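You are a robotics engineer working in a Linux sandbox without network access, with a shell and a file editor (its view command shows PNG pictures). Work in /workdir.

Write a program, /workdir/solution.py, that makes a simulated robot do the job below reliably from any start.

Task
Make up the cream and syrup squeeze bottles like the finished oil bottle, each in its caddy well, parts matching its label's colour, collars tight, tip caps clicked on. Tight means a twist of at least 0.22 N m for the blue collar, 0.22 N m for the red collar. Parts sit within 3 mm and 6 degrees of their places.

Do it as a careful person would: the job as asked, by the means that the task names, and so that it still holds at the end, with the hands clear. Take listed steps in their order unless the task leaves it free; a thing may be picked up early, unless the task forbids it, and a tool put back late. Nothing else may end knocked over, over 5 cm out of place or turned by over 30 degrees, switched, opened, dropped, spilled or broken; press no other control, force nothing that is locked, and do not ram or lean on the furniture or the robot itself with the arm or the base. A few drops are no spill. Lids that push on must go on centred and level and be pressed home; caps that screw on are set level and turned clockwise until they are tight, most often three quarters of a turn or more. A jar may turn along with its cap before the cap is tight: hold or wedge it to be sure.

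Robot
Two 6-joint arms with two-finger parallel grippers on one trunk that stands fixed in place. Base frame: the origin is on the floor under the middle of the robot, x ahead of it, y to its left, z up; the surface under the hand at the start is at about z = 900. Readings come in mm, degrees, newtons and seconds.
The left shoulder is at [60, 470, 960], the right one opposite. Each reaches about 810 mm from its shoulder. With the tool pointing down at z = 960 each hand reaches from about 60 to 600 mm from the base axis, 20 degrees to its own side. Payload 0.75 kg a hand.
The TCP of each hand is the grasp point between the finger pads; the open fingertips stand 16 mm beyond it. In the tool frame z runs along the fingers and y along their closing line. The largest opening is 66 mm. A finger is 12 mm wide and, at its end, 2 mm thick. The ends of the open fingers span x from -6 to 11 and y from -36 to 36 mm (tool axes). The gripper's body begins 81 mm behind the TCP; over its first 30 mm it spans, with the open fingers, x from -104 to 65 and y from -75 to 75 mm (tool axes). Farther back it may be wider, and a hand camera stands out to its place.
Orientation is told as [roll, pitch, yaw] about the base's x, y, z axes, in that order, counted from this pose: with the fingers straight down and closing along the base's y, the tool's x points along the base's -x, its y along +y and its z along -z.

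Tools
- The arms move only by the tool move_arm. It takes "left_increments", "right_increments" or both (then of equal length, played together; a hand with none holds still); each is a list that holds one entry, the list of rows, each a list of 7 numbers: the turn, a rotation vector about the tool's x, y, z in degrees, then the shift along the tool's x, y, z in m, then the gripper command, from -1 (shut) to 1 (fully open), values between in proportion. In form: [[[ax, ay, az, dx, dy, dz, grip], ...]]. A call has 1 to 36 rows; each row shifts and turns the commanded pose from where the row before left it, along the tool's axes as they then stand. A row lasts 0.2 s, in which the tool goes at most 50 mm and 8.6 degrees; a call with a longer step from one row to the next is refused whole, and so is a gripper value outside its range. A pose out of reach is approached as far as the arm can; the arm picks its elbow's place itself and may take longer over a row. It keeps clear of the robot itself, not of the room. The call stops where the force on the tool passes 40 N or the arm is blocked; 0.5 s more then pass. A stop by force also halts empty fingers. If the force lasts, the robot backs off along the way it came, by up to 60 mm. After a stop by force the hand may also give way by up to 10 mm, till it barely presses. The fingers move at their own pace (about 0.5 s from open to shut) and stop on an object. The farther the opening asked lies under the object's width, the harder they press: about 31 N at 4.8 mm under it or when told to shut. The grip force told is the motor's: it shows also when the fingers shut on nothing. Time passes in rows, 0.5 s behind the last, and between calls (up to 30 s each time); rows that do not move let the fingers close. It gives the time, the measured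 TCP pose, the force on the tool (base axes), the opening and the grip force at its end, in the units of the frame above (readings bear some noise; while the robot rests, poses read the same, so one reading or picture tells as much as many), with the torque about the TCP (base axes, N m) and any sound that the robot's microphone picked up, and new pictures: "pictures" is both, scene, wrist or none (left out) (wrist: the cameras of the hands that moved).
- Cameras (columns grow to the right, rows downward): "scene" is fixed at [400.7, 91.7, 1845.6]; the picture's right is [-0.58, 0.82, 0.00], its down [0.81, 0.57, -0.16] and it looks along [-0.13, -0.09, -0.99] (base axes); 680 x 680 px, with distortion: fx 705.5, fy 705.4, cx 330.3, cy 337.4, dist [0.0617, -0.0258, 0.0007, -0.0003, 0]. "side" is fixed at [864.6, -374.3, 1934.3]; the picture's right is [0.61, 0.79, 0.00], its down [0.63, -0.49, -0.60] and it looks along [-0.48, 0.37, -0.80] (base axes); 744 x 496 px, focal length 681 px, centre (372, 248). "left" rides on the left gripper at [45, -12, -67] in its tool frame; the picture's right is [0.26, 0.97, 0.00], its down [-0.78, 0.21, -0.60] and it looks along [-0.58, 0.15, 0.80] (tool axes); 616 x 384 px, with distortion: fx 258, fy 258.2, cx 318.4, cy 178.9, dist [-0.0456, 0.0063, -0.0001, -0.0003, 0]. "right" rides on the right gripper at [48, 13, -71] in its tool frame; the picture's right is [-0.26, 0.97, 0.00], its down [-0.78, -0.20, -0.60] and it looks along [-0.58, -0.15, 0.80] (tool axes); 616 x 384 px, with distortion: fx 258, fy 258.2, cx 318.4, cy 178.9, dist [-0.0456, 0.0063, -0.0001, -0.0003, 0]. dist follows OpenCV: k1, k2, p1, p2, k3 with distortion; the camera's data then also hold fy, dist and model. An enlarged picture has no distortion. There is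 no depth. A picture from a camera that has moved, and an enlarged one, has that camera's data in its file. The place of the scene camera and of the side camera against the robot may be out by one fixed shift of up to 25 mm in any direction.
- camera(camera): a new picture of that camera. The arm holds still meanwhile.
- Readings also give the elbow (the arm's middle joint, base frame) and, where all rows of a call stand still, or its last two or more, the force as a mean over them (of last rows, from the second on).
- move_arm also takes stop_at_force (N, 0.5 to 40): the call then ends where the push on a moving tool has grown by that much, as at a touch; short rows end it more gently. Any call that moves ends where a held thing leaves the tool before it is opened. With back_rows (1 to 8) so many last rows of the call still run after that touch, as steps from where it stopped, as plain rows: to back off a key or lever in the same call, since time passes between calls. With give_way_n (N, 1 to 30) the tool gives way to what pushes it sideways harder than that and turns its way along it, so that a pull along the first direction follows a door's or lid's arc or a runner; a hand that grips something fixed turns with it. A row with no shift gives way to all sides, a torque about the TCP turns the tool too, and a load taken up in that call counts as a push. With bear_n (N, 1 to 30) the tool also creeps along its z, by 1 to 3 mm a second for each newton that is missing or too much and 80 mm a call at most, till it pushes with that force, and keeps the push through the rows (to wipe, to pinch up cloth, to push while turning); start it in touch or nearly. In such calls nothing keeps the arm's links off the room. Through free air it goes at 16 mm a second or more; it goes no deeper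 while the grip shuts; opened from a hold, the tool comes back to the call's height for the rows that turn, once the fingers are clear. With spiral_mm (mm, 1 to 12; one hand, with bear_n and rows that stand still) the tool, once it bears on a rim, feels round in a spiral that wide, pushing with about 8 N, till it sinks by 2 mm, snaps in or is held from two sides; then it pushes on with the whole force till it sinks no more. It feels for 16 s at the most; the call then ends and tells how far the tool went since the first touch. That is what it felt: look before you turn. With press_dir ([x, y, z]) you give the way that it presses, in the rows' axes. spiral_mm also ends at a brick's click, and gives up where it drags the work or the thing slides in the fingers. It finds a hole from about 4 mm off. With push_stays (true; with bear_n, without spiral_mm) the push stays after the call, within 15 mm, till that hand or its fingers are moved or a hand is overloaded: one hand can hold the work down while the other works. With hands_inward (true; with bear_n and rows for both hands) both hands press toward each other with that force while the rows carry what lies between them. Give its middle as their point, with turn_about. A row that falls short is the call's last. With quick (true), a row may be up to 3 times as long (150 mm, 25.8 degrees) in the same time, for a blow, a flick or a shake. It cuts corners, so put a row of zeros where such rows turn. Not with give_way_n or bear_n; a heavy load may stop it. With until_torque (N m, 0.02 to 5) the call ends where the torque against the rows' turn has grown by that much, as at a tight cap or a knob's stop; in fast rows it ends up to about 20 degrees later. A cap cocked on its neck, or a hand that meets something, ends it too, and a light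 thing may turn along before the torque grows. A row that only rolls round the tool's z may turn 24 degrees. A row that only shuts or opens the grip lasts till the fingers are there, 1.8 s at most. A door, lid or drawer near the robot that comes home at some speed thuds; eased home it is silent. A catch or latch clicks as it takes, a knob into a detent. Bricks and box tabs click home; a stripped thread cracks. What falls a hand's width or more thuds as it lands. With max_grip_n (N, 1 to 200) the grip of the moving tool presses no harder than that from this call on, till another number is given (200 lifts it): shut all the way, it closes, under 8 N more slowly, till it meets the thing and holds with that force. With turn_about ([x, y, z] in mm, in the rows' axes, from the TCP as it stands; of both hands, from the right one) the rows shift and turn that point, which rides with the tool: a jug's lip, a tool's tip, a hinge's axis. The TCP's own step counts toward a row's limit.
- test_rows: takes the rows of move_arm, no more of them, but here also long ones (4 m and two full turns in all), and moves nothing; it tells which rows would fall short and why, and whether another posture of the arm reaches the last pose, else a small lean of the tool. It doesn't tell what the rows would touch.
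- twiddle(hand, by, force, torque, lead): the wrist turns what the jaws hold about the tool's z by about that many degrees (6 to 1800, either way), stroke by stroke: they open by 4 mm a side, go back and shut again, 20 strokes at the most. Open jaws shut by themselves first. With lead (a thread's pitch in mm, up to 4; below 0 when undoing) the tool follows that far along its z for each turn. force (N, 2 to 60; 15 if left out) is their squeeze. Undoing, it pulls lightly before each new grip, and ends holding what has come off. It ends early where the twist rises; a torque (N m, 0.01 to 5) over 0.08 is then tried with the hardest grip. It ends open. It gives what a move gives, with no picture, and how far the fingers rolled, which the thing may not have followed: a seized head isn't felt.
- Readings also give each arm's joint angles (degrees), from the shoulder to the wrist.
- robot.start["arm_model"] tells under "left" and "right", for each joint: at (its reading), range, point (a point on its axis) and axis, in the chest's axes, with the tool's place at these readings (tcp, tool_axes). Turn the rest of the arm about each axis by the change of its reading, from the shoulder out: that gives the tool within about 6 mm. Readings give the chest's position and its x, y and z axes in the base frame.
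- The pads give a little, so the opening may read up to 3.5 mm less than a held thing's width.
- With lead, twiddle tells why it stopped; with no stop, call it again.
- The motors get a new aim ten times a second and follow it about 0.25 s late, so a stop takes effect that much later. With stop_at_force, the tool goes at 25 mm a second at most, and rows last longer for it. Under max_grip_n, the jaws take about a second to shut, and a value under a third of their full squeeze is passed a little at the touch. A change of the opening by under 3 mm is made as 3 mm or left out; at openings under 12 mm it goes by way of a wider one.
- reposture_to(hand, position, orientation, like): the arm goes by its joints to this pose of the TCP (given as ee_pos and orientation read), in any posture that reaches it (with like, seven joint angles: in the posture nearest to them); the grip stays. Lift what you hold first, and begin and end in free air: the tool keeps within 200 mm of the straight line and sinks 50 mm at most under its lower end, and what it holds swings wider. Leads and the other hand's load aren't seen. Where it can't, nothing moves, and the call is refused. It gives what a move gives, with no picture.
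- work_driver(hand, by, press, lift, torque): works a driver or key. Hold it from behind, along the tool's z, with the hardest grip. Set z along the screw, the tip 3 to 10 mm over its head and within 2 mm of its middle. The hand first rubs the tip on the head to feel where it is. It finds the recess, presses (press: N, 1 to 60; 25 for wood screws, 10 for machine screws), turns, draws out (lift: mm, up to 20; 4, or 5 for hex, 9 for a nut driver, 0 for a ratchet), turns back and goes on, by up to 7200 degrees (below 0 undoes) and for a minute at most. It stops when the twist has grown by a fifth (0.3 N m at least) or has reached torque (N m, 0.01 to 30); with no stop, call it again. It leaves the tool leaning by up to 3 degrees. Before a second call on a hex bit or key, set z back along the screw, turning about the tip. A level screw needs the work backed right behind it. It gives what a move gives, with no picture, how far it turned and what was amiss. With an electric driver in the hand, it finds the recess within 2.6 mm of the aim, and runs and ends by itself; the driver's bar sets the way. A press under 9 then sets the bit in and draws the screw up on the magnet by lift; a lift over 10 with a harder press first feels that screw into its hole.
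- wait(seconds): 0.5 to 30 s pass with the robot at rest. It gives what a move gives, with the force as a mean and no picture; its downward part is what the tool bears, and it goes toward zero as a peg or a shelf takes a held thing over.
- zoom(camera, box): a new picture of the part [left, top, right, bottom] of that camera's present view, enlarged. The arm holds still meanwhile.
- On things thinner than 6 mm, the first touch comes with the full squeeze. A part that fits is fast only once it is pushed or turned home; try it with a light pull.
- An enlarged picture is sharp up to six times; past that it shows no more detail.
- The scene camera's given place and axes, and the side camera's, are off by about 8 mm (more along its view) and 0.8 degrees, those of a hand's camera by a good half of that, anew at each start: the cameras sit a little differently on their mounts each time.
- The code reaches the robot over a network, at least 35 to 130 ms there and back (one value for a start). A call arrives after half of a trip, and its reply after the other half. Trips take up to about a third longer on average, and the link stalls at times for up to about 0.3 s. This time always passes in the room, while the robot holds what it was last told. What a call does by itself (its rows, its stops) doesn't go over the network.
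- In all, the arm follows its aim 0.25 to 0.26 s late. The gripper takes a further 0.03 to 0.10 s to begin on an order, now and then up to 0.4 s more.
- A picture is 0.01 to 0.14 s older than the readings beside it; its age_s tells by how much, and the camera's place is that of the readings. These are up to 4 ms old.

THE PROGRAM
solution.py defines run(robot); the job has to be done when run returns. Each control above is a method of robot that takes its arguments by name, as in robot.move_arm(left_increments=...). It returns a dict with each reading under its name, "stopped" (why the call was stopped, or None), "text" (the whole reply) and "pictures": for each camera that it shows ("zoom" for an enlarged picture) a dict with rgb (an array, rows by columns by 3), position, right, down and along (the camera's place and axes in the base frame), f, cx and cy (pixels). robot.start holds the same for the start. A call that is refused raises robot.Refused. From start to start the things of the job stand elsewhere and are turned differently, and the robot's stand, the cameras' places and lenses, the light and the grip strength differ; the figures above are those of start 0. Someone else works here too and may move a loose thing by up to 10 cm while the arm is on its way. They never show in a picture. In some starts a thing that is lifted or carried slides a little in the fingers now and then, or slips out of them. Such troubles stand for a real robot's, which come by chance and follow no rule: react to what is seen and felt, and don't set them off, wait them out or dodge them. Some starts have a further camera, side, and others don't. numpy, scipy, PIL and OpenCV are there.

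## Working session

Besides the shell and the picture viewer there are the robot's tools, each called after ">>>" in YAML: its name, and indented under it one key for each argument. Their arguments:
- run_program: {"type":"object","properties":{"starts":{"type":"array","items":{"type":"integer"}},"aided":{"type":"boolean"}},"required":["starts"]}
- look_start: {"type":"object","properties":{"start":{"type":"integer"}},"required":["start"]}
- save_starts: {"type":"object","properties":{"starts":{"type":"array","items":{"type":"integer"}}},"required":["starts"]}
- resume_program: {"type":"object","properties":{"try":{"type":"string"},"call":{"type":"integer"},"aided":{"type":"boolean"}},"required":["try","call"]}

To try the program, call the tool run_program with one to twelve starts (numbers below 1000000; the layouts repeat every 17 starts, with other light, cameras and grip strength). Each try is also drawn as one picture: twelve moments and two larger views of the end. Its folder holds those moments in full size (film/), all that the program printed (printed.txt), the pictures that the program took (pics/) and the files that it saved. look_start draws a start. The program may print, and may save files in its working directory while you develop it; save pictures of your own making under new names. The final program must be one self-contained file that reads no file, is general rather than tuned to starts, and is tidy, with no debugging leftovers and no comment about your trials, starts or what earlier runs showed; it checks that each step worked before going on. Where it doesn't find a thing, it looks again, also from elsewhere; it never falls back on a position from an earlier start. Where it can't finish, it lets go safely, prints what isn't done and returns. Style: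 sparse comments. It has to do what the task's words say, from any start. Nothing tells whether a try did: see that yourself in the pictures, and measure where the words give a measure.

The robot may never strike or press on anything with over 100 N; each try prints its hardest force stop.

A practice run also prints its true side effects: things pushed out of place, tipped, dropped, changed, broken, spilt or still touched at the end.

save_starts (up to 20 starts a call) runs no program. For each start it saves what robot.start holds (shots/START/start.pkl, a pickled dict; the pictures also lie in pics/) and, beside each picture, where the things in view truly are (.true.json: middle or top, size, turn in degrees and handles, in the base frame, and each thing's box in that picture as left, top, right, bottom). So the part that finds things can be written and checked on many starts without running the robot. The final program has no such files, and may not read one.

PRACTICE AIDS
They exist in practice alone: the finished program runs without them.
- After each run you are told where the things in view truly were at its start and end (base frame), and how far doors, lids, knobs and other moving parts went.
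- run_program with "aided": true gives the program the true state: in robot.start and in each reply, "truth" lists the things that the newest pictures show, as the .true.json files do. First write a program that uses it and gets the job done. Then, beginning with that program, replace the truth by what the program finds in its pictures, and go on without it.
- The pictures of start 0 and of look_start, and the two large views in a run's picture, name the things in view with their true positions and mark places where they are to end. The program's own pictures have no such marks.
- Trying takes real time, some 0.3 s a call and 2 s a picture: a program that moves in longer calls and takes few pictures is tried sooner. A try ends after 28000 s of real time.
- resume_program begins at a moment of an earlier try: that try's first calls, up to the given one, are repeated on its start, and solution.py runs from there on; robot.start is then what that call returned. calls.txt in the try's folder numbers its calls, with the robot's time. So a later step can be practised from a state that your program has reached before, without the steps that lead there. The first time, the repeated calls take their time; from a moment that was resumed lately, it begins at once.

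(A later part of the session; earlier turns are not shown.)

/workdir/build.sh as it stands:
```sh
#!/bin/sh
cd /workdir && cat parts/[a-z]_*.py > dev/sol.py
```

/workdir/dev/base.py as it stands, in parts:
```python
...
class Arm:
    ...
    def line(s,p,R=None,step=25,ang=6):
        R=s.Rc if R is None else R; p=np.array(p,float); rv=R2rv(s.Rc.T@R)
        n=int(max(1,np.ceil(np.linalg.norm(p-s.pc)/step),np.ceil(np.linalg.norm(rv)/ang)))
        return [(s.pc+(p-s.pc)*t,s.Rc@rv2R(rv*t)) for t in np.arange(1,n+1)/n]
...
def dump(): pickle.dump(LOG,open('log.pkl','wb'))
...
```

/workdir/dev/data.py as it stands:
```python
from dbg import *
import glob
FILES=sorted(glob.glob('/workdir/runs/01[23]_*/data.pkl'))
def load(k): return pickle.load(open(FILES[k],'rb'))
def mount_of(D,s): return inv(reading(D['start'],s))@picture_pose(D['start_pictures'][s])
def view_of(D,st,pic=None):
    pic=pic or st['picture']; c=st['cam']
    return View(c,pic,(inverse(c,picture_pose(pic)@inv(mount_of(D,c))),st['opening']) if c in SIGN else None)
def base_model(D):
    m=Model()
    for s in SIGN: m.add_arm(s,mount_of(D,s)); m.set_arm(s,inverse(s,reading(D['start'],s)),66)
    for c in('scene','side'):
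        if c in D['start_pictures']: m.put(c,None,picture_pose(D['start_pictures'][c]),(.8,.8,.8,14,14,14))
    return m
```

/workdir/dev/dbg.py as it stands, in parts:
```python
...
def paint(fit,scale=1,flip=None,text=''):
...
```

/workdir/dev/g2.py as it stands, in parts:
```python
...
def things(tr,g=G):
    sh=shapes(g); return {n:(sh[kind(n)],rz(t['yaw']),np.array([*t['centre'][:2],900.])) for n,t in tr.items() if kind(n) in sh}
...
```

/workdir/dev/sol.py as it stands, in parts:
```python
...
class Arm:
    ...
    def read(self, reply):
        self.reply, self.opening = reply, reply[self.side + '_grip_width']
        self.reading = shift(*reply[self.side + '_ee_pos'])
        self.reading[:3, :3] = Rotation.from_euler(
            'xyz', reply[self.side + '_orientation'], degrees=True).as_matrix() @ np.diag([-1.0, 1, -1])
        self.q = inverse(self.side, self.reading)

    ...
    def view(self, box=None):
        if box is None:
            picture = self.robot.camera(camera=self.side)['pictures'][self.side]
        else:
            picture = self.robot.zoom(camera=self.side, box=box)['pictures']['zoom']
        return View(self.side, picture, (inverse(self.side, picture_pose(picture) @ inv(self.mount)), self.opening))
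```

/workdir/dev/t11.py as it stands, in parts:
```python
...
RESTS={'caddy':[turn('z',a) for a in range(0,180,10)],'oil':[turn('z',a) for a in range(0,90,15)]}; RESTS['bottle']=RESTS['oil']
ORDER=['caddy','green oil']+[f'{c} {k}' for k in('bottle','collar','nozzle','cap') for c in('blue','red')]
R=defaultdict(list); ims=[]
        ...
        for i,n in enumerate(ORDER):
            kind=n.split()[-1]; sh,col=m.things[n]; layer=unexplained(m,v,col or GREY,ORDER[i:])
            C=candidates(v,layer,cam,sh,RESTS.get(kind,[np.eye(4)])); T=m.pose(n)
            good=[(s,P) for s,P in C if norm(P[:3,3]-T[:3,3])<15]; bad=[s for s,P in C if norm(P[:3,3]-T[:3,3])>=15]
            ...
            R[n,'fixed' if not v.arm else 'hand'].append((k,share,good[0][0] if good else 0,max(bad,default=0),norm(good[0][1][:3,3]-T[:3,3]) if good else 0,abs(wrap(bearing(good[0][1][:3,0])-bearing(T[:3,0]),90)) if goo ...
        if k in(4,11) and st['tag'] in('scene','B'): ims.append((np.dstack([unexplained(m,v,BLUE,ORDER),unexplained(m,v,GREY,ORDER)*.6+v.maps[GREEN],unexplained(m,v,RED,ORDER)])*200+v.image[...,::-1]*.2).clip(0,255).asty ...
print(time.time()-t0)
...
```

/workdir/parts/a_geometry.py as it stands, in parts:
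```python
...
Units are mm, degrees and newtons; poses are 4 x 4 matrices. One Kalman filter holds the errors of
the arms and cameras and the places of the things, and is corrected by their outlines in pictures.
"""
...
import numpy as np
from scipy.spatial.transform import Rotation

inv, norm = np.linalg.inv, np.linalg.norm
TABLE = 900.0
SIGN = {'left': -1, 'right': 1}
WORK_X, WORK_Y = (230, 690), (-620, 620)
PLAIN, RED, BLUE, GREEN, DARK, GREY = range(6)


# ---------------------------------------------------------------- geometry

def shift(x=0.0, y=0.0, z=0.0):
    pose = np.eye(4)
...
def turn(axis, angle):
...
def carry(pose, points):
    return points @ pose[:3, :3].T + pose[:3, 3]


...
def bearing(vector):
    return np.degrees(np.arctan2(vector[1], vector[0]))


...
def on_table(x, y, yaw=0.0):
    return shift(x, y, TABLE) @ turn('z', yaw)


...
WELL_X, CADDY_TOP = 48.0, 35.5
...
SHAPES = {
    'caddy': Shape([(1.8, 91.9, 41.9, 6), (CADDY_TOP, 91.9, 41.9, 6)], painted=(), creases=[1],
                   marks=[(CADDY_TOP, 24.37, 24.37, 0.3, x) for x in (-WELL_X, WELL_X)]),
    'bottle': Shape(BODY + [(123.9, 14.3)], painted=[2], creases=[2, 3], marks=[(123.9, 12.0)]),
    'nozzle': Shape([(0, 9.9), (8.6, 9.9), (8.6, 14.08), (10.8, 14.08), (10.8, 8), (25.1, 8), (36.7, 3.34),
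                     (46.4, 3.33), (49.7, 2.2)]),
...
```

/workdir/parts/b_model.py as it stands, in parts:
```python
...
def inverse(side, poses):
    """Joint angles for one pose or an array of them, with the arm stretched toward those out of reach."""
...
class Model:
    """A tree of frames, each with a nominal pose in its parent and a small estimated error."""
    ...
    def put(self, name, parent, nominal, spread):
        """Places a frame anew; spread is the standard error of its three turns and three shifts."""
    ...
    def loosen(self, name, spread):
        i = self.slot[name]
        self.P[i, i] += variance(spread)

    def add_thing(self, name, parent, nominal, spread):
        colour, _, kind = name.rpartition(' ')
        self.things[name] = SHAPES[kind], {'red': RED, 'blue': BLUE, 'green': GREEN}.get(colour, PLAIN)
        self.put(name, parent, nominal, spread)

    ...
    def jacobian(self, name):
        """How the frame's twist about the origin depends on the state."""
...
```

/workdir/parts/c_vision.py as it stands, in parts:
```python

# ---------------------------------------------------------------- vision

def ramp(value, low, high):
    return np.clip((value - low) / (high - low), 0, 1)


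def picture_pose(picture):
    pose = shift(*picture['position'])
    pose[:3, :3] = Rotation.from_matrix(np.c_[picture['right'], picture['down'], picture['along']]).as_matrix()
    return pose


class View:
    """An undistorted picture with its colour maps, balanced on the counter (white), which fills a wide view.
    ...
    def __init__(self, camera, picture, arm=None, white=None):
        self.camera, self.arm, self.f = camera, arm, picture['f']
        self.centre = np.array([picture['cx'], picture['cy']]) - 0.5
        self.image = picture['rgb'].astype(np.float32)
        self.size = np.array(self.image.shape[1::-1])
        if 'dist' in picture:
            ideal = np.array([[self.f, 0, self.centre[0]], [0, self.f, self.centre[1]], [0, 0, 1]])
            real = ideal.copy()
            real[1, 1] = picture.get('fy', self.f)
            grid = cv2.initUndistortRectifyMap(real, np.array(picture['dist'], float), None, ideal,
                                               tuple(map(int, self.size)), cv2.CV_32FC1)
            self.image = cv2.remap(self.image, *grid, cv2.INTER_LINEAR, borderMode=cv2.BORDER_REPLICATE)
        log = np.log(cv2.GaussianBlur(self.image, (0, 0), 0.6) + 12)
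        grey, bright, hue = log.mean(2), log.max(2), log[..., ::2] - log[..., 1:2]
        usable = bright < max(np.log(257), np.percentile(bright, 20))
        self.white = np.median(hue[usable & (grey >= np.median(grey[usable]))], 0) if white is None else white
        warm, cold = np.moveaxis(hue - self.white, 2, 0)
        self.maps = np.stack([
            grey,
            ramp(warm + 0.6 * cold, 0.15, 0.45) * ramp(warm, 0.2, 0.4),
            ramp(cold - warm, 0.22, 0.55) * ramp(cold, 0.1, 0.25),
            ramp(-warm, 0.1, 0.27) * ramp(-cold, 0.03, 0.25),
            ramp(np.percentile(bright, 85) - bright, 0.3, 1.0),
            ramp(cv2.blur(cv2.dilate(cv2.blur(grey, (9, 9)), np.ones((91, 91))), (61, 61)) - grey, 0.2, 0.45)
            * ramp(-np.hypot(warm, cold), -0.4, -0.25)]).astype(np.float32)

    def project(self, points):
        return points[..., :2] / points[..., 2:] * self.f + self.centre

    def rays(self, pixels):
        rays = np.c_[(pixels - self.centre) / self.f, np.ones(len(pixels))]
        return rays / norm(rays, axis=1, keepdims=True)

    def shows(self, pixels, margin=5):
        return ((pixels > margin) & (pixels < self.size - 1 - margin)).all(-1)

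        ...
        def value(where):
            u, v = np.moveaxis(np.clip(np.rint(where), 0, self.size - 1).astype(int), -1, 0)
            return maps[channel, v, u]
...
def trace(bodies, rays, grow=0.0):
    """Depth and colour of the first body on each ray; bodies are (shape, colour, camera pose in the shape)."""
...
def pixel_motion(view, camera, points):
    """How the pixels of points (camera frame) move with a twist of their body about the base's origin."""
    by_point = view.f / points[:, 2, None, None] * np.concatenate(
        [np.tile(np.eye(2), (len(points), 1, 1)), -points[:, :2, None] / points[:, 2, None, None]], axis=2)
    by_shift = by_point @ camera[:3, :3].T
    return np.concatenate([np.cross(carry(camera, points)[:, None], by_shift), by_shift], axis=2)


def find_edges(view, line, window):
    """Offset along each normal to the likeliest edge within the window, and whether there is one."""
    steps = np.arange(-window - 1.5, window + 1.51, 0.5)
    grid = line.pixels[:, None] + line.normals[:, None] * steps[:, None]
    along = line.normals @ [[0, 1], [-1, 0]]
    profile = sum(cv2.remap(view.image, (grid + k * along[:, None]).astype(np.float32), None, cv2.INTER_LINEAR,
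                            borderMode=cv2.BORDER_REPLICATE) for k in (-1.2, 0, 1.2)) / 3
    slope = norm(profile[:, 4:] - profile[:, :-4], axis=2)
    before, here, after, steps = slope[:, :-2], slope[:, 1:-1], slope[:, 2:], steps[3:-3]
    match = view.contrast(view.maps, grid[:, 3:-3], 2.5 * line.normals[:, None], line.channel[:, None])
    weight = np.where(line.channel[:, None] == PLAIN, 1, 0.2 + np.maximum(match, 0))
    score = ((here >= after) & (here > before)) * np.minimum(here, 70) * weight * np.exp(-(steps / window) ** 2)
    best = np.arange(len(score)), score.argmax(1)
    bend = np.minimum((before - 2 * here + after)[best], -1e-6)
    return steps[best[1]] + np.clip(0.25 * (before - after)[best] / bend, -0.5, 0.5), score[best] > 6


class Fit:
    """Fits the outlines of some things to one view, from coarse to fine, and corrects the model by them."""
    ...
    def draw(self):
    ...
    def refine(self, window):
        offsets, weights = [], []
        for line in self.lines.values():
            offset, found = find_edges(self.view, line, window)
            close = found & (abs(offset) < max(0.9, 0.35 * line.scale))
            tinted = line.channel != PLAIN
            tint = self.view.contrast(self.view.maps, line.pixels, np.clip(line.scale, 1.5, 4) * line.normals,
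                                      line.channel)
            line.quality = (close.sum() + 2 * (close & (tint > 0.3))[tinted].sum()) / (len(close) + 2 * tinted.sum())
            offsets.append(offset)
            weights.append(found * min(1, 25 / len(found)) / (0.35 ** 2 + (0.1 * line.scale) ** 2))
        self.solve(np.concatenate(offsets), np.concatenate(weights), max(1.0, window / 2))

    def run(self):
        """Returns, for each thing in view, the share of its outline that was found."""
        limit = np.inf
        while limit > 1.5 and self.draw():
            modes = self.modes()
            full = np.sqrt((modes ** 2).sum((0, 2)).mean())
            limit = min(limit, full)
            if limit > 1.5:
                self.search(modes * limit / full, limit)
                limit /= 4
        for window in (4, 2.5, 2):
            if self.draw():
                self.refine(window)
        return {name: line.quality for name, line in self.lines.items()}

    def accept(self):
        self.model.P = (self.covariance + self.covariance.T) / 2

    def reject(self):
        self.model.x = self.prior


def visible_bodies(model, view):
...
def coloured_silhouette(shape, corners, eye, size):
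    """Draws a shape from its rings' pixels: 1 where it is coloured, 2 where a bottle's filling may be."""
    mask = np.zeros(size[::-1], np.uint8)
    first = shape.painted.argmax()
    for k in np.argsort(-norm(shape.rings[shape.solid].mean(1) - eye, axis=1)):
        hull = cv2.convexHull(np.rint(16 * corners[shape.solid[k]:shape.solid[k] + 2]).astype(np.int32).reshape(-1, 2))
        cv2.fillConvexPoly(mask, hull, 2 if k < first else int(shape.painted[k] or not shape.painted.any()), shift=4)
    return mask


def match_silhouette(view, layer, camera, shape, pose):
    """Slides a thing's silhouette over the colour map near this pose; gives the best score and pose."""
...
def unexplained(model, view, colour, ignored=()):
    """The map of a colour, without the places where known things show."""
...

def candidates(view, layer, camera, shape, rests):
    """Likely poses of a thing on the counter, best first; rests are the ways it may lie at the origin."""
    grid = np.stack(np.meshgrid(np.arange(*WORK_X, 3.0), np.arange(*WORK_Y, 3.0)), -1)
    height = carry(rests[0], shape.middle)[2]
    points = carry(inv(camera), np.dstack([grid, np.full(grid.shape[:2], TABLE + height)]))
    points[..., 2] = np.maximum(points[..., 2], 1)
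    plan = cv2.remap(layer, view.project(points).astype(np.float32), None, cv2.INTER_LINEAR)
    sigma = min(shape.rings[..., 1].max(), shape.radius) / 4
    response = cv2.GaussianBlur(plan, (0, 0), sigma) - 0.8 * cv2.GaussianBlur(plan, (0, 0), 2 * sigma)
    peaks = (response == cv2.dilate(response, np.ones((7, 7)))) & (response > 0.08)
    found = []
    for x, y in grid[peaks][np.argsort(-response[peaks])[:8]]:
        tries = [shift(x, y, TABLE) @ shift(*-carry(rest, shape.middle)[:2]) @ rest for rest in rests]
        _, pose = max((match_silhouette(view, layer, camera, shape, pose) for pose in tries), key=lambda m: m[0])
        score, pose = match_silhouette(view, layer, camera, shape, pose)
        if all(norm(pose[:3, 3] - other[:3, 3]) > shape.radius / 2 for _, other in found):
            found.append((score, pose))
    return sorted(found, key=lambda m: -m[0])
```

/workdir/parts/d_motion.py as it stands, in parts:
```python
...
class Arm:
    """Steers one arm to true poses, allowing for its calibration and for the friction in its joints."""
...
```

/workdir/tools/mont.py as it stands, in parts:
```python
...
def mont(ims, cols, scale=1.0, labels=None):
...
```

View /workdir/view/a.png

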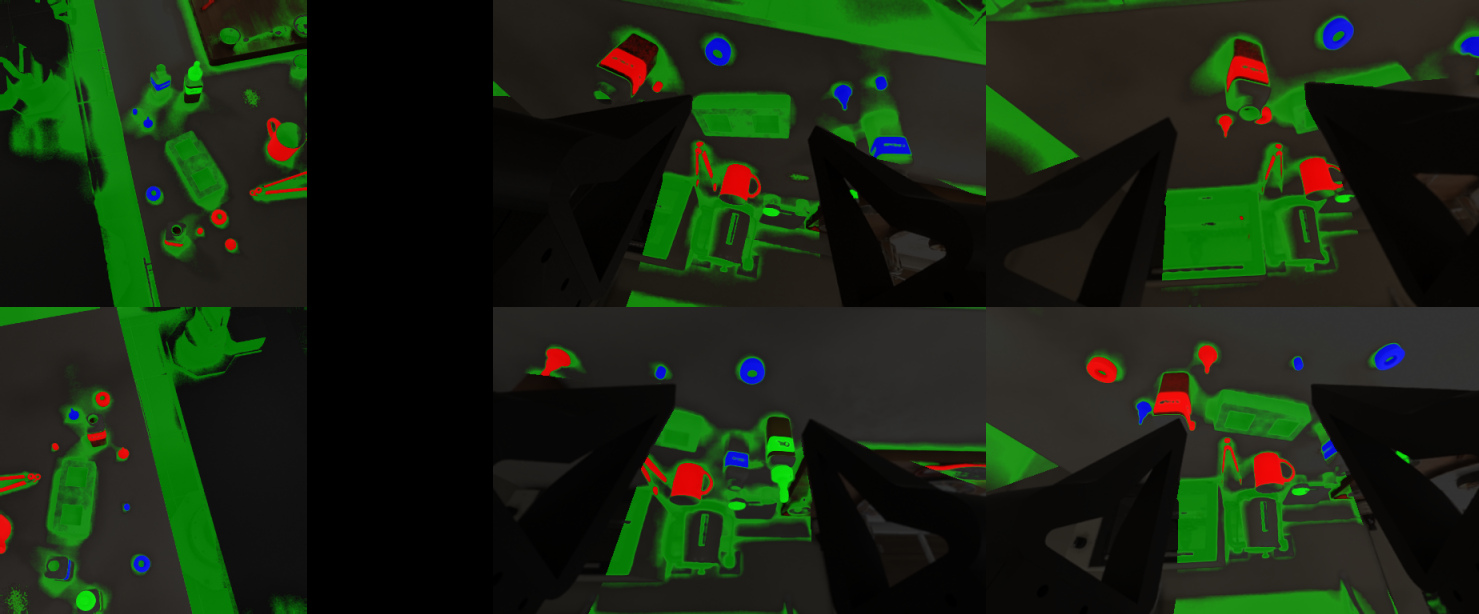

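```bash
cd /workdir; python3 - <<'E'
s=open('parts/c_vision.py').read()
s=s.replace("""            ramp(np.percentile(bright, 85) - bright, 0.3, 1.0),
            ramp(cv2.blur(cv2.dilate(cv2.blur(grey, (9, 9)), np.ones((91, 91))), (61, 61)) - grey, 0.2, 0.45)
            * ramp(-np.hypot(warm, cold), -0.4, -0.25)]).astype(np.float32)""","""            ramp(np.percentile(bright, 85) - bright, 0.3, 1.0)]).astype(np.float32)""")
s=s.replace("2 if k < first else int(shape.painted[k] or not shape.painted.any())","2 if k < first else int(shape.painted[k])")
s=s[:s.index("def candidates(")]+'''def from_above(view, layer, camera, height):
    """A map redrawn on GRID at a height over the counter."""
    points = carry(inv(camera), np.dstack([GRID, np.full(GRID.shape[:2], TABLE + height)]))
    points[..., 2] = np.maximum(points[..., 2], 1)
    return cv2.remap(layer, view.project(points).astype(np.float32), None, cv2.INTER_LINEAR)


def peaks(response, least, count):
    tops = np.argwhere((response == cv2.dilate(response, np.ones((7, 7)))) & (response > least))
    return [tuple(top) for top in tops[np.argsort(-response[tuple(tops.T)])[:count]]]


def part_candidates(view, layer, camera, shape, rests):
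    """Scores and poses of a coloured thing on the counter, best first; rests are the ways it may lie."""
    plan = from_above(view, layer, camera, carry(rests[0], shape.middle)[2])
    sigma = shape.rings[..., 1].max() / 4
    found = []
    for top in peaks(cv2.GaussianBlur(plan, (0, 0), sigma) - 0.8 * cv2.GaussianBlur(plan, (0, 0), 2 * sigma), 0.06, 10):
        tries = [on_table(*GRID[top] - carry(rest, shape.middle)[:2]) @ rest for rest in rests]
        _, pose = max((match_silhouette(view, layer, camera, shape, pose) for pose in tries), key=lambda m: m[0])
        score, pose = match_silhouette(view, layer, camera, shape, pose)
        if score > 0.5 and all(norm(pose[:3, 3] - other[:3, 3]) > 8 for _, other in found):
            found.append((score, pose))
    return sorted(found, key=lambda m: -m[0])


def caddy_candidates(view, camera):
    """Scores and poses at which the picture's edges run along the rims of the caddy's top."""
    plan = from_above(view, cv2.GaussianBlur(view.maps[PLAIN], (0, 0), 0.8), camera, CADDY_TOP)
    slope = cv2.Sobel(plan, -1, 1, 0) + 1j * cv2.Sobel(plan, -1, 0, 1)
    field = slope ** 2 / (abs(slope) ** 2 + 0.15)
    rims = np.array([SHAPES['caddy'].rings[-1], *SHAPES['caddy'].marks]) @ [1, 1j, 0]
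    sides = (np.roll(rims, -1, 1) - rims).ravel()
    points = rims.ravel() + np.linspace(0, 1, 100)[:, None] * sides
    weights = np.conj(1j * sides) ** 2 / np.maximum(abs(sides), 1e-6) / abs(sides).sum() / len(points)
    yaws, scores = np.arange(0, 180, 4), []
    for spin in np.exp(1j * np.radians(yaws)):
        cells, kernel = np.rint(points * spin / GRID_STEP) + 35 + 35j, np.zeros((71, 71), complex)
        np.add.at(kernel, (cells.imag.astype(int), cells.real.astype(int)), weights / spin ** 2)
        scores.append(fftconvolve(field, kernel, 'same').real)
    best = np.max(scores, 0)
    return [(best[top], on_table(*GRID[top], yaws[np.argmax(scores, 0)[top]])) for top in peaks(best, 0.2, 3)]
'''
s=s.replace("# ---------------------------------------------------------------- vision\n","""# ---------------------------------------------------------------- vision

GRID_STEP = 3.0
GRID = np.stack(np.meshgrid(np.arange(200, 700, GRID_STEP), np.arange(-630, 630, GRID_STEP)), -1)

""")
open('parts/c_vision.py','w').write(s)
s=open('parts/a_geometry.py').read()
s=s.replace("WORK_X, WORK_Y = (230, 690), (-620, 620)\nPLAIN, RED, BLUE, GREEN, DARK, GREY = range(6)","PLAIN, RED, BLUE, GREEN, DARK = range(5)")
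s=s.replace("from scipy.spatial","from scipy.signal import fftconvolve\nfrom scipy.spatial")
open('parts/a_geometry.py','w').write(s)
s=open('dev/t11.py').read()
s=s.replace("unexplained(m,v,col or GREY,ORDER[i:])","unexplained(m,v,col,ORDER[i:])").replace("C=candidates(v,layer,cam,sh,RESTS.get(kind,[np.eye(4)]))","C=part_candidates(v,layer,cam,sh,RESTS.get(kind,[np.eye(4)])) if col else caddy_candidates(v,cam)")
s=s.replace("('bottle','collar','nozzle','cap')","('collar','nozzle','bottle','cap')").replace("unexplained(m,v,GREY,ORDER)*.6+","")
open('dev/t11.py','w').write(s)
E
./build.sh; python3 dev/t11.py
```

```text
11.51731824874878
caddy        fixed n 34 true [0.55 0.61 0.69 0.73] false [0.49 0.55 0.56] wins 1.00 err [1. 2.] yaw 2.0
green oil    fixed n 29 true [0.63 0.65 0.69 0.75] false [0. 0. 0.] wins 1.00 err [2. 3.] yaw 9.0
blue collar  fixed n 34 true [0.58 0.7  0.76 0.79] false [0.   0.56 0.61] wins 1.00 err [1. 2.] yaw 38.0
red collar   fixed n 34 true [0.66 0.81 0.83 0.86] false [0.   0.58 0.62] wins 1.00 err [1. 1.] yaw 41.0
blue nozzle  fixed n 33 true [0.61 0.64 0.76 0.82] false [0. 0. 0.] wins 1.00 err [0. 1.] yaw 35.0
red nozzle   fixed n 34 true [0.73 0.78 0.81 0.87] false [0.   0.53 0.6 ] wins 1.00 err [0. 1.] yaw 39.0
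blue bottle  fixed n 34 true [0.  0.  0.6 0.7] false [0. 0. 0.] wins 0.85 err [2. 4.] yaw 10.0
red bottle   fixed n 34 true [0.   0.42 0.79 0.84] false [0.7  0.78 0.81] wins 0.94 err [3. 6.] yaw 15.0
blue cap     fixed n 33 true [0.58 0.6  0.65 0.76] false [0. 0. 0.] wins 1.00 err [1. 1.] yaw 29.0
red cap      fixed n 34 true [0.68 0.74 0.79 0.82] false [0.   0.59 0.67] wins 1.00 err [0. 1.] yaw 34.0
caddy        hand  n 53 true [0.41 0.49 0.59 0.66] false [0.34 0.46 0.49] wins 1.00 err [1. 2.] yaw 2.0
green oil    hand  n 45 true [0.   0.   0.58 0.72] false [0. 0. 0.] wins 0.91 err [3. 8.] yaw 9.0
blue collar  hand  n 62 true [0.56 0.6  0.76 0.8 ] false [0.   0.59 0.71] wins 1.00 err [1. 6.] yaw 38.0
red collar   hand  n 47 true [0.   0.73 0.8  0.83] false [0.   0.56 0.62] wins 0.98 err [1. 2.] yaw 40.0
blue nozzle  hand  n 63 true [0.   0.05 0.67 0.79] false [0.   0.48 0.54] wins 0.94 err [1. 2.] yaw 38.0
red nozzle   hand  n 61 true [0.52 0.59 0.73 0.8 ] false [0.   0.   0.54] wins 1.00 err [1. 2.] yaw 38.0
blue bottle  hand  n 46 true [0.   0.53 0.7  0.78] false [0.   0.   0.57] wins 0.96 err [3. 9.] yaw 19.0
red bottle   hand  n 54 true [0.   0.74 0.84 0.88] false [0.68 0.82 0.88] wins 0.98 err [ 5. 14.] yaw 18.0
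blue cap     hand  n 67 true [0.   0.52 0.65 0.75] false [0. 0. 0.] wins 0.97 err [1. 2.] yaw 27.0
red cap      hand  n 63 true [0.   0.57 0.68 0.79] false [0.   0.54 0.58] wins 0.97 err [1. 2.] yaw 33.0
```

```bash
cd /workdir; git init -q . 2>/dev/null; printf 'runs\nshots\nview\npics\nstart0\n*.pkl\n__pycache__\n' > .gitignore; mv parts/d_motion.py parts/e_motion.py; cat > parts/d_eyes.py <<'E'


COLOURS = ('blue', 'red')
THINGS = ['caddy', 'green oil'] + [f'{c} {kind}' for kind in ('collar', 'nozzle', 'bottle', 'cap') for c in COLOURS]
UPRIGHT = {'bottle': [turn('z', yaw) for yaw in range(0, 90, 15)], 'oil': [turn('z', yaw) for yaw in range(0, 90, 15)]}
GOOD = 0.6


def kind_of(name):
    return name.split()[-1]


class Eyes:
    """Finds the things in pictures and keeps the model true to them."""

    def __init__(self, robot, model, arms):
        self.robot, self.model, self.arms = robot, model, arms
        self.sought, self.labels = set(THINGS), {}
        self.fixed = [camera for camera in ('scene', 'side') if camera in robot.start['pictures']]
        for camera in self.fixed:
            model.put(camera, None, picture_pose(robot.start['pictures'][camera]), (0.8, 0.8, 0.8, 14, 14, 14))

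    def make_view(self, camera, picture, white=None):
        arm = self.arms.get(camera)
        joints = arm and (inverse(camera, picture_pose(picture) @ inv(arm.mount)), arm.opening)
        return View(camera, picture, joints, white)

    def wide(self, camera):
        return self.make_view(camera, self.robot.camera(camera=camera)['pictures'][camera])

    def points(self, name):
        return carry(self.model.pose(name), self.model.things[name][0].rings.reshape(-1, 3))

    def close_up(self, view, points):
        """An enlargement of the part of a wide view in which the points lie."""
        pixels = view.project(carry(inv(self.model.pose(view.camera)), points))
        size = view.size * np.clip(1.25 * (np.ptp(pixels, axis=0) / view.size).max() + 0.07, 0.2, 1)
        middle = np.clip((pixels.min(0) + pixels.max(0)) / 2, size / 2, view.size - size / 2)
        box = np.r_[middle - size / 2, middle + size / 2].astype(int).tolist()
        picture = self.robot.zoom(camera=view.camera, box=box)['pictures']['zoom']
        return self.make_view(view.camera, picture, view.white)

    def register(self, view, names=None):
        """Corrects the model by the things that show as expected. Gives these, and those that plainly don't."""
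        names = [name for name in names or THINGS if name not in self.sought]
        absent = set()
        while True:
            fit = Fit(self.model, view, names)
            quality = fit.run()
            worst = min(quality.values(), default=1)
            if worst >= GOOD:
                fit.accept()
                return set(quality), absent
            fit.reject()
            poor = {name for name in quality if quality[name] < min(worst + 0.15, GOOD)}
            absent |= {name for name in poor if fit.lines[name].share > 0.5}
            names = [name for name in names if name not in poor]

    def confirm(self, view, name, pose, parent=None):
        """Checks in an enlargement whether a thing has about this pose; if so, the model takes it."""
        model, saved = self.model, self.model.snapshot()
        turning = {'caddy': 2.5, 'bottle': 12, 'oil': 12}.get(kind_of(name), 0)
        model.add_thing(name, parent, pose, (0, 0, turning, 150, 150, 0))
        pin(model, view, name, 4 if turning else 2)
        fit = Fit(model, self.close_up(view, self.points(name)), set(THINGS) - self.sought | {name})
        if fit.run().get(name, 0) > GOOD + 0.1 and fit.lines[name].share > 0.5:
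            fit.accept()
            self.sought.discard(name)
            return True
        model.restore(saved)
        return False

    def search(self, view):
        """Looks for the things whose places are not known."""
        model = self.model
        for name in [name for name in THINGS if name in self.sought]:
            camera, kind = model.pose(view.camera), kind_of(name)
            if kind == 'caddy':
                found = caddy_candidates(view, camera)[:2]
            else:
                layer = unexplained(model, view, colour_of(name), self.sought)
                found = part_candidates(view, layer, camera, SHAPES[kind], UPRIGHT.get(kind, [np.eye(4)]))[:3]
            for _, pose in found:
                if name in model.things and (model.pose(name)[:3, 0] @ pose[:3, 0]) < 0:
                    pose = pose @ turn('z', 180)
                if self.confirm(view, name, pose):
                    break

    def read_labels(self, view):
        """Notes the colours on the caddy's long faces, in front of each well, where this view shows them best."""
        model, bodies = self.model, visible_bodies(self.model, view)
        if 'caddy' in self.sought or 'caddy' not in bodies:
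            return
        camera = bodies.pop('caddy')[2]
        for face, end in itertools.product((-1, 1), repeat=2):
            points = label_points(face, end)
            sight = camera[:3, 3] - points.mean(0)
            sharpness = face * sight[1] / norm(sight) ** 2 * view.f
            points = carry(inv(camera), points)
            pixels = view.project(points)
            free = view.shows(pixels) & (trace(bodies.values(), view.rays(pixels), 4)[0] > norm(points, axis=1))
            if free.mean() > 0.5 and sharpness > self.labels.get((face, end), (0.2, 0))[0]:
                u, v = np.rint(pixels[free]).astype(int).T
                self.labels[face, end] = sharpness, (view.maps[BLUE, v, u] - view.maps[RED, v, u]).mean()

    def blue_end(self):
        """Toward which end of the caddy its labels want the blue bottle: 1, -1, or 0 while they are unread."""
        vote = sum(end * blueness for (_, end), (_, blueness) in self.labels.items())
        return int(np.sign(vote)) if abs(vote) > 0.3 else 0


def label_points(face, end):
    return np.array([(end * x, 42.0 * face, z) for x in range(28, 70, 4) for z in range(11, 26, 2)])
E
python3 - <<'E'
s=open('/workdir/parts/b_model.py').read()
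s=s.replace("""        colour, _, kind = name.rpartition(' ')
        self.things[name] = SHAPES[kind], {'red': RED, 'blue': BLUE, 'green': GREEN}.get(colour, PLAIN)
""","""        self.things[name] = SHAPES[kind_of(name)], colour_of(name)
""")
s=s.replace("""    def add_thing(self""","""    def snapshot(self):
        return {key: value.copy() for key, value in vars(self).items()}

    def restore(self, snapshot):
        vars(self).update(snapshot)

    def add_thing(self""")
open('/workdir/parts/b_model.py','w').write(s)
s=open('/workdir/parts/d_eyes.py').read()
s=s.replace('''def kind_of(name):
    return name.split()[-1]


''','')
s=s.replace("set(THINGS) - self.sought | {name})","[n for n in THINGS if n == name or n not in self.sought])")
open('/workdir/parts/d_eyes.py','w').write(s)
s=open('/workdir/parts/a_geometry.py').read()
s=s.replace('''

# ---------------------------------------------------------------- geometry''','''

def kind_of(name):
    return name.split()[-1]


def colour_of(name):
    return {'red': RED, 'blue': BLUE, 'green': GREEN}.get(name.split()[0], PLAIN)


# ---------------------------------------------------------------- geometry''')
open('/workdir/parts/a_geometry.py','w').write(s)
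s=open('/workdir/parts/c_vision.py').read()
s=s.replace('''def find_edges(''','''def pin(model, view, name, spread):
    """Ties a thing, to within spread, to the place in the view where the model now has it."""
    camera = model.pose(view.camera)
    point = carry(inv(camera) @ model.pose(name), model.things[name][0].middle)
    rows = pixel_motion(view, camera, point[None])[0] @ (model.jacobian(name) - model.jacobian(view.camera))
    cross = model.P @ rows.T
    model.P = model.P - cross @ inv(rows @ cross + np.eye(2) * (spread * view.f / point[2]) ** 2) @ cross.T


def find_edges(''')
s=s.replace("""            line.quality = (close""","""            line.parts = (close[tinted].mean() if tinted.any() else 0, close[~tinted].mean() if (~tinted).any() else 0, np.median(tint[tinted]) if tinted.any() else 0, (tint > 0.3)[tinted].mean() if tinted.any() else 0, tinted.mean())
            line.quality = (close""")
open('/workdir/parts/c_vision.py','w').write(s)
E
./build.sh
cat > dev/fake.py <<'E'
from data import *
class Fake:
    """serves pictures of one recorded station; zooms from its tiles"""
    def __init__(s,D): s.D=D; s.start=dict(D['start'],pictures=dict(D['start_pictures'])); s.zooms=0
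    def goto(s,st):
        s.st=st; p=st['picture']; v=view_of(s.D,st); big=cv2.resize(v.image,None,fx=3,fy=3,interpolation=cv2.INTER_CUBIC)
        for t in st['tiles']:
            k=3*p['f']/t['f']; M=np.array([[k,0,3*p['cx']-.5-k*(t['cx']-.5)],[0,k,3*p['cy']-.5-k*(t['cy']-.5)]])
            w=cv2.warpAffine(t['rgb'].astype(np.float32),M,big.shape[1::-1],borderMode=cv2.BORDER_REPLICATE); a=cv2.warpAffine(np.ones(t['rgb'].shape[:2],np.float32),M,big.shape[1::-1])>.2; big[a]=w[a]
        s.big=big
    def camera(s,camera): return {'pictures':{camera:s.st['picture']}}
    def zoom(s,camera,box):
        s.zooms+=1; p=s.st['picture']; l,t,r,b=box
        return {'pictures':{'zoom':dict({k:p[k] for k in('position','right','down','along')},rgb=s.big[3*t:3*b,3*l:3*r].clip(0,255),f=3*p['f'],cx=3*(p['cx']-l),cy=3*(p['cy']-t))}}
E
cat > dev/t12.py <<'E'
from fake import *
LOG=[]; ims=[]
run0=Fit.run
def run1(f):
    q=run0(f); global last; last=f; return q
Fit.run=run1
c0=Eyes.confirm
def c1(e,view,name,pose,*a):
    ok=c0(e,view,name,pose,*a); l=last.lines.get(name); err=norm(pose[:2,3]-TR[name]['centre'][:2])
    if l is not None:
        LOG.append((name,err<60 and min(TR,key=lambda n:norm((pose[:2,3]-OFF)-TR[n]['centre'][:2]))==name,ok,l.quality,l.share,*l.parts,len(e.robot.st['tiles'])>0))
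        if LOG[-1][1]!=ok or(not ok and l.quality>.55): im=paint(last,text='%d %s %s'%(k,name,LOG[-1][1])); ims.append(cv2.resize(im,None,fx=230/im.shape[0],fy=230/im.shape[0]))
    return ok
Eyes.confirm=c1
for k in range(17):
    D=load(k); TR=D['truth']; r=Fake(D); t0=time.time(); OFF=0
    if k%2: r.start['pictures'].pop('side')
    m=Model(); arms={s:Arm(r,m,s) for s in SIGN}; e=Eyes(r,m,arms); o=''
    for st in D['stations']:
        c=st['cam']
        if c not in SIGN and c not in e.fixed: continue
        r.goto(st); v=e.wide(c)
        if v.arm: e.register(v,[f'{c} finger {j}' for j in(-1,1)])
        if st['tag']=='P': continue
        seen,absent=e.register(v); e.search(v); e.read_labels(v); o+=' %s%d/%d'%(st['tag'][:2],len(seen),len(e.sought))+''.join('!'+n for n in absent)
    E=np.array([m.pose(n)[:2,3]-TR[n]['centre'][:2] for n in THINGS if n not in e.sought]); T=m.pose('caddy')
    print(k,o,'err',E.mean(0).round(1),abs(E-E.mean(0)).max().round(1),'blue',e.blue_end()*np.sign(np.cos(np.radians(bearing(T[:3,0])-TR['caddy']['yaw']))),'z',r.zooms,'%.0fs'%(time.time()-t0),flush=True)
pickle.dump(LOG,open('/workdir/dev/log12.pkl','wb')); cv2.imwrite('/workdir/view/a.png',mont(ims[:30],5))
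for kind in SHAPES:
  for tr in(1,0):
    a=np.array([l[2:] for l in LOG if kind_of(l[0])==kind and l[1]==tr],float)
    if len(a): print(kind,tr,len(a),'ok %.2f'%a[:,0].mean(),np.percentile(a[:,1:7],5 if tr else 100,axis=0),np.median(a[:,1:7],0))
E
python3 dev/t12.py
```

```text
0  sc0/0 si10/0 A9/0 B9/0 C8/0 A4/0 B6/0 C7/0 err [-4.6  2.8] 0.7 blue -1.0 z 10 24s
1  sc0/2 A7/0 B8/0 C6/0 A9/0 B8/0 C9/0 err [10.2 -9.1] 7.6 blue -1.0 z 13 23s
2  sc0/2 si7/1!blue cap A8/1 B8/1 C5/1!red nozzle A6/1 B4/1!red cap C7/1!blue nozzle err [-7.3  3.1] 2.4 blue -1.0 z 22 37s
3  sc0/0 A7/0 B8/0 C8/0 A9/0 B9/0 C8/0 err [-0.1  0.6] 1.8 blue -1.0 z 10 22s
4  sc0/0 si10/0 A9/0 B8/0 C8/0 A4/0 B6/0 C7/0!blue nozzle!blue cap err [ 1.8 -3.9] 1.6 blue 0.0 z 10 23s
5  sc0/1 A9/1 B7/1 C7/1 A1/1!red collar B5/1 C9/1 err [1.  2.9] 0.5 blue -1.0 z 17 27s
6  sc0/0 si10/0 A6/0 B8/0 C10/0 A5/0 B9/0 C8/0!blue nozzle err [ 5.  -2.4] 0.7 blue -1.0 z 10 23s
7  sc0/0 A7/0 B10/0 C8/0 A10/0 B10/0 C8/0 err [ 3.9 -0.4] 0.6 blue -1.0 z 10 22s
8  sc0/1 si9/0 A9/0 B9/0 C9/0 A7/0 B9/0 C7/0 err [ 0.1 -1.6] 0.5 blue -1.0 z 10 26s
9  sc0/1 A9/1 B8/1 C8/1!blue cap A4/1 B6/1 C7/1 err [ 2.  -1.4] 1.5 blue -1.0 z 13 27s
10  sc0/1 si8/0!blue nozzle A7/0 B8/0 C8/0 A6/0 B7/0 C8/0 err [-1.4 -3.9] 2.1 blue -1.0 z 10 25s
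11  sc0/0 A4/0 B7/0 C9/0!blue nozzle A7/0 B9/0 C10/0 err [-2.7 -1.2] 0.5 blue 0.0 z 10 23s
12  sc0/1 si9/1 A8/0 B7/0!red cap!red nozzle C4/0!red nozzle!blue cap!green oil!blue nozzle!blue bottle!blue collar A8/0 B9/0 C8/0 err [  3.3 -16.8] 12.9 blue -1.0 z 12 28s
13  sc0/2 A6/1 B9/1 C8/1!blue bottle A7/1 B9/1 C9/1 err [ 1.1 -3.5] 3.3 blue -1.0 z 9 21s
14  sc0/0 si10/0 A6/0 B7/0 C8/0 A8/0 B7/0 C6/0 err [-0.3 -1.1] 0.9 blue -1.0 z 10 22s
15  sc0/0 A7/0 B9/0 C8/0 A6/0 B6/0 C9/0 err [-3.1 -1.9] 1.8 blue -1.0 z 10 18s
16  sc0/2 si8/1 A7/0 B9/0 C6/0 A6/0 B7/0 C8/0 err [-3.2 -2. ] 1.5 blue -1.0 z 12 21s
caddy 1 17 ok 1.00 [0.9 1.  0.  0.9 0.  0. ] [0.97 1.   0.   0.97 0.   0.  ]
bottle 1 45 ok 0.69 [0.27 0.71 0.2  0.34 0.19 0.47] [0.84 0.89 0.89 0.77 1.   0.93]
bottle 0 12 ok 0.00 [0.27 0.92 0.35 0.33 0.   0.4 ] [0.17 0.89 0.16 0.21 0.   0.25]
nozzle 1 34 ok 1.00 [0.83 0.56 0.88 0.66 1.   0.93] [0.96 0.6  1.   0.88 1.   1.  ]
collar 1 35 ok 0.97 [0.71 1.   0.75 0.79 1.   0.66] [0.85 1.   0.88 1.   1.   0.91]
collar 0 1 ok 0.00 [0.11 0.83 0.12 0.09 0.   0.22] [0.11 0.83 0.12 0.09 0.   0.22]
cap 1 34 ok 1.00 [0.86 1.   0.93 0.   1.   0.88] [0.98 1.   1.   0.   1.   1.  ]
oil 1 20 ok 0.80 [0.59 0.54 0.71 0.57 0.58 0.58] [0.81 0.74 0.89 0.77 1.   0.86]
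```

View /workdir/view/a.png

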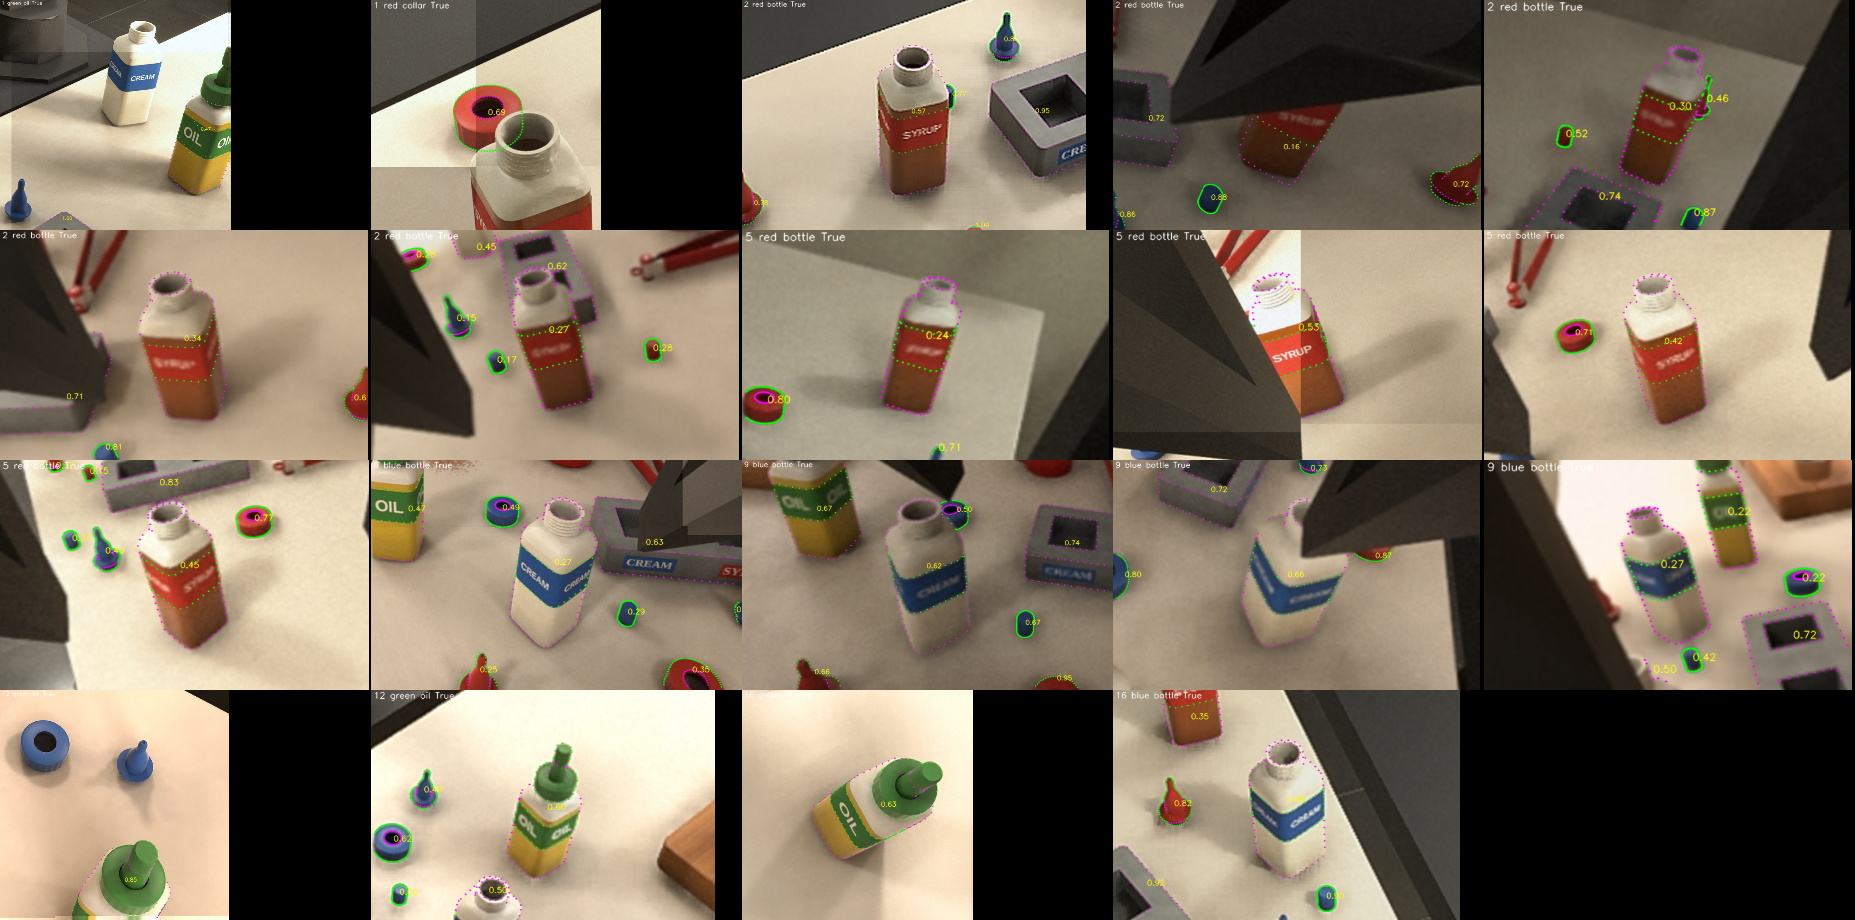

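```bash
cd /workdir; python3 - <<'E'
s=open('parts/c_vision.py').read()
old=s[s.index("        limit = np.inf\n"):s.index("        return {name: line.quality")]
new='''        limit, windows = np.inf, [4, 2.5, 2]
        while limit > 3 and self.draw():
            modes = self.modes()
            sizes = np.sqrt((modes ** 2).sum(2).mean(1))
            limit = min(limit, sizes[0])
            if limit > 1.2:
                sizes, full = np.minimum(sizes, limit), np.maximum(sizes, 1e-9)
                self.search(modes * (sizes / full)[:, None, None], norm(sizes))
            windows = [9, 6, 4, 4, 2.5, 2] if limit > 5 else windows
            limit /= 3
        for window in windows:
            if self.draw():
                self.refine(window)
'''
s=s.replace(old,new)
open('parts/c_vision.py','w').write(s)
s=open('parts/d_eyes.py').read()
old=s[s.index("    def confirm("):s.index("    def search(")]
new='''    def confirm(self, view, name, pose):
        """Checks in an enlargement whether a thing has about this pose; if so, the model takes it."""
        model, square = self.model, kind_of(name) in UPRIGHT
        saved, best = model.snapshot(), None
        close = self.close_up(view, carry(pose, SHAPES[kind_of(name)].rings.reshape(-1, 3)))
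        for yaw in (0, 30, 60) if square else (0,):
            turning = 8 if square else 2.5 * (name == 'caddy')
            model.add_thing(name, None, pose @ turn('z', yaw), (0, 0, turning, 150, 150, 0))
            pin(model, view, name, 4 if turning else 2)
            fit = Fit(model, close, [name])
            quality = fit.run().get(name, 0)
            if quality > (best[0] if best else GOOD) and fit.lines[name].share > 0.5:
                fit.accept()
                best = quality, model.snapshot()
            model.restore(saved)
        if best:
            model.restore(best[1])
            model.loosen(name, (0, 0, 3 * square, 0.7, 0.7, 0))
            self.sought.discard(name)
        return bool(best)

'''
s=s.replace(old,new)
open('parts/d_eyes.py','w').write(s)
s=open('parts/b_model.py').read()
s=s.replace("        vars(self).update(snapshot)","        vars(self).update({key: value.copy() for key, value in snapshot.items()})")
open('parts/b_model.py','w').write(s)
s=open('dev/fake.py').read()
s=s.replace("big[a]=w[a]","G=np.polyfit(np.log(w[a][::37].ravel()+8),np.log(big[a][::37].clip(0).ravel()+8),1); big[a]=np.exp(np.polyval(G,np.log(w[a]+8)))-8")
open('dev/fake.py','w').write(s)
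s=open('dev/t12.py').read()
s=s.replace("q=run0(f); global last; last=f; return q","q=run0(f); f.q=min(q.values(),default=0); FITS.append(f); return q").replace("LOG=[];","LOG=[]; FITS=[];")
s=s.replace("    ok=c0(e,view,name,pose,*a); l=","    FITS.clear(); ok=c0(e,view,name,pose,*a); last=max(FITS,key=lambda f:f.q); l=").replace("or(not ok and l.quality>.55)","or(ok and l.quality<.72)")
s=s.replace("for k in range(17):","for k in map(int,sys.argv[1:]) if sys.argv[1:] else range(17):").replace("230/","300/").replace("mont(ims[:30],5)","mont(ims[:12],4)")
open('dev/t12.py','w').write(s)
E
./build.sh; python3 dev/t12.py
```

```text
0  sc0/0 si10/0 A9/0 B9/0 C8/0 A4/0 B6/0 C7/0 err [-3.9  2.2] 1.1 blue -1.0 z 10 33s
1  sc0/0 A9/0 B8/0 C6/0 A9/0 B8/0 C9/0 err [ 8.8 -1.2] 1.3 blue -1.0 z 10 29s
2  sc0/2 si7/1!blue cap A8/1 B8/1 C5/1!red nozzle A6/1 B5/1!red cap C6/1!green oil!blue nozzle err [-6.4  3.2] 1.9 blue -1.0 z 22 55s
3  sc0/0 A8/0 B8/0 C8/0 A9/0 B9/0 C8/0 err [0.6 0.4] 1.8 blue -1.0 z 10 27s
4  sc0/0 si10/0 A9/0 B8/0 C8/0 A4/0 B6/0 C7/0!blue cap!blue nozzle err [ 2.4 -3.3] 1.5 blue 0.0 z 10 29s
5  sc0/1 A9/1 B7/1 C7/1 A1/0 B6/0 C10/0 err [1.5 3. ] 1.0 blue -1.0 z 14 31s
6  sc0/0 si10/0 A6/0 B8/0 C10/0 A5/0 B9/0 C8/0!blue nozzle err [ 5.4 -2.6] 1.2 blue -1.0 z 10 26s
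7  sc0/5 A4/2!blue collar B8/1 C7/1 A9/0 B10/0 C8/0 err [ 5.8 -5.3] 2.4 blue -1.0 z 23 39s
8  sc0/1 si9/0 A9/0 B9/0 C9/0 A7/0 B9/0 C7/0 err [ 0.4 -1.8] 0.9 blue -1.0 z 10 28s
9  sc0/1 A9/0 B9/0 C9/0 A4/0 B7/0 C8/0 err [ 2.3 -1. ] 1.3 blue -1.0 z 10 28s
10  sc0/1 si8/0!blue nozzle A7/0 B8/0 C8/0 A6/0 B7/0 C8/0 err [-1.  -4.1] 2.2 blue -1.0 z 10 29s
11  sc0/0 A4/0 B6/0 C9/0!blue nozzle A7/0 B9/0 C10/0 err [-2.4 -1.6] 1.1 blue 0.0 z 10 27s
12  sc0/1 si9/0 A9/0 B10/0 C10/0 A8/0 B9/0 C8/0 err [ 3.8 -4.9] 2.5 blue -1.0 z 11 30s
13  sc0/2 A6/1 B9/1 C9/1 A8/1 B9/1 C9/1 err [0.4 1.8] 1.9 blue -1.0 z 9 23s
14  sc0/0 si10/0 A6/0 B7/0 C8/0 A8/0 B7/0 C6/0 err [ 0.3 -0.7] 1.0 blue -1.0 z 10 29s
15  sc0/0 A7/0 B9/0 C8/0 A6/0 B6/0 C9/0 err [-3.  -2.1] 2.2 blue -1.0 z 10 26s
16  sc0/1 si9/0 A9/0 B9/0 C6/0 A6/0 B7/0 C8/0 err [-2.9 -2.3] 2.1 blue -1.0 z 10 28s
caddy 1 17 ok 1.00 [0.84 1.   0.   0.84 0.   0.  ] [0.97 1.   0.   0.97 0.   0.  ]
bottle 1 40 ok 0.82 [0.34 0.79 0.24 0.51 0.16 0.43] [0.87 0.89 0.93 0.79 1.   0.95]
bottle 0 19 ok 0.00 [0.42 0.93 0.71 0.45 0.99 0.77] [0.2  0.89 0.23 0.25 0.   0.28]
nozzle 1 33 ok 1.00 [0.8  0.55 0.86 0.59 1.   0.94] [0.97 0.6  1.   0.88 1.   1.  ]
nozzle 0 3 ok 0.33 [0.83 0.6  0.88 0.56 1.   1.  ] [0.58 0.6  0.59 0.45 1.   1.  ]
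collar 1 33 ok 1.00 [0.72 1.   0.72 0.85 1.   0.66] [0.85 1.   0.89 1.   1.   0.9 ]
collar 0 2 ok 0.50 [0.64 1.   0.67 0.71 1.   1.  ] [0.53 1.   0.53 0.66 1.   0.84]
cap 1 32 ok 1.00 [0.86 1.   0.92 0.   1.   0.86] [0.98 1.   1.   0.   1.   1.  ]
cap 0 2 ok 1.00 [0.74 1.   0.74 0.   1.   1.  ] [0.73 1.   0.73 0.   1.   1.  ]
oil 1 17 ok 0.94 [0.71 0.52 0.84 0.59 0.86 0.68] [0.85 0.73 0.91 0.85 1.   0.85]
oil 0 1 ok 0.00 [0.45 0.7  0.58 0.49 0.27 0.45] [0.45 0.7  0.58 0.49 0.27 0.45]
```

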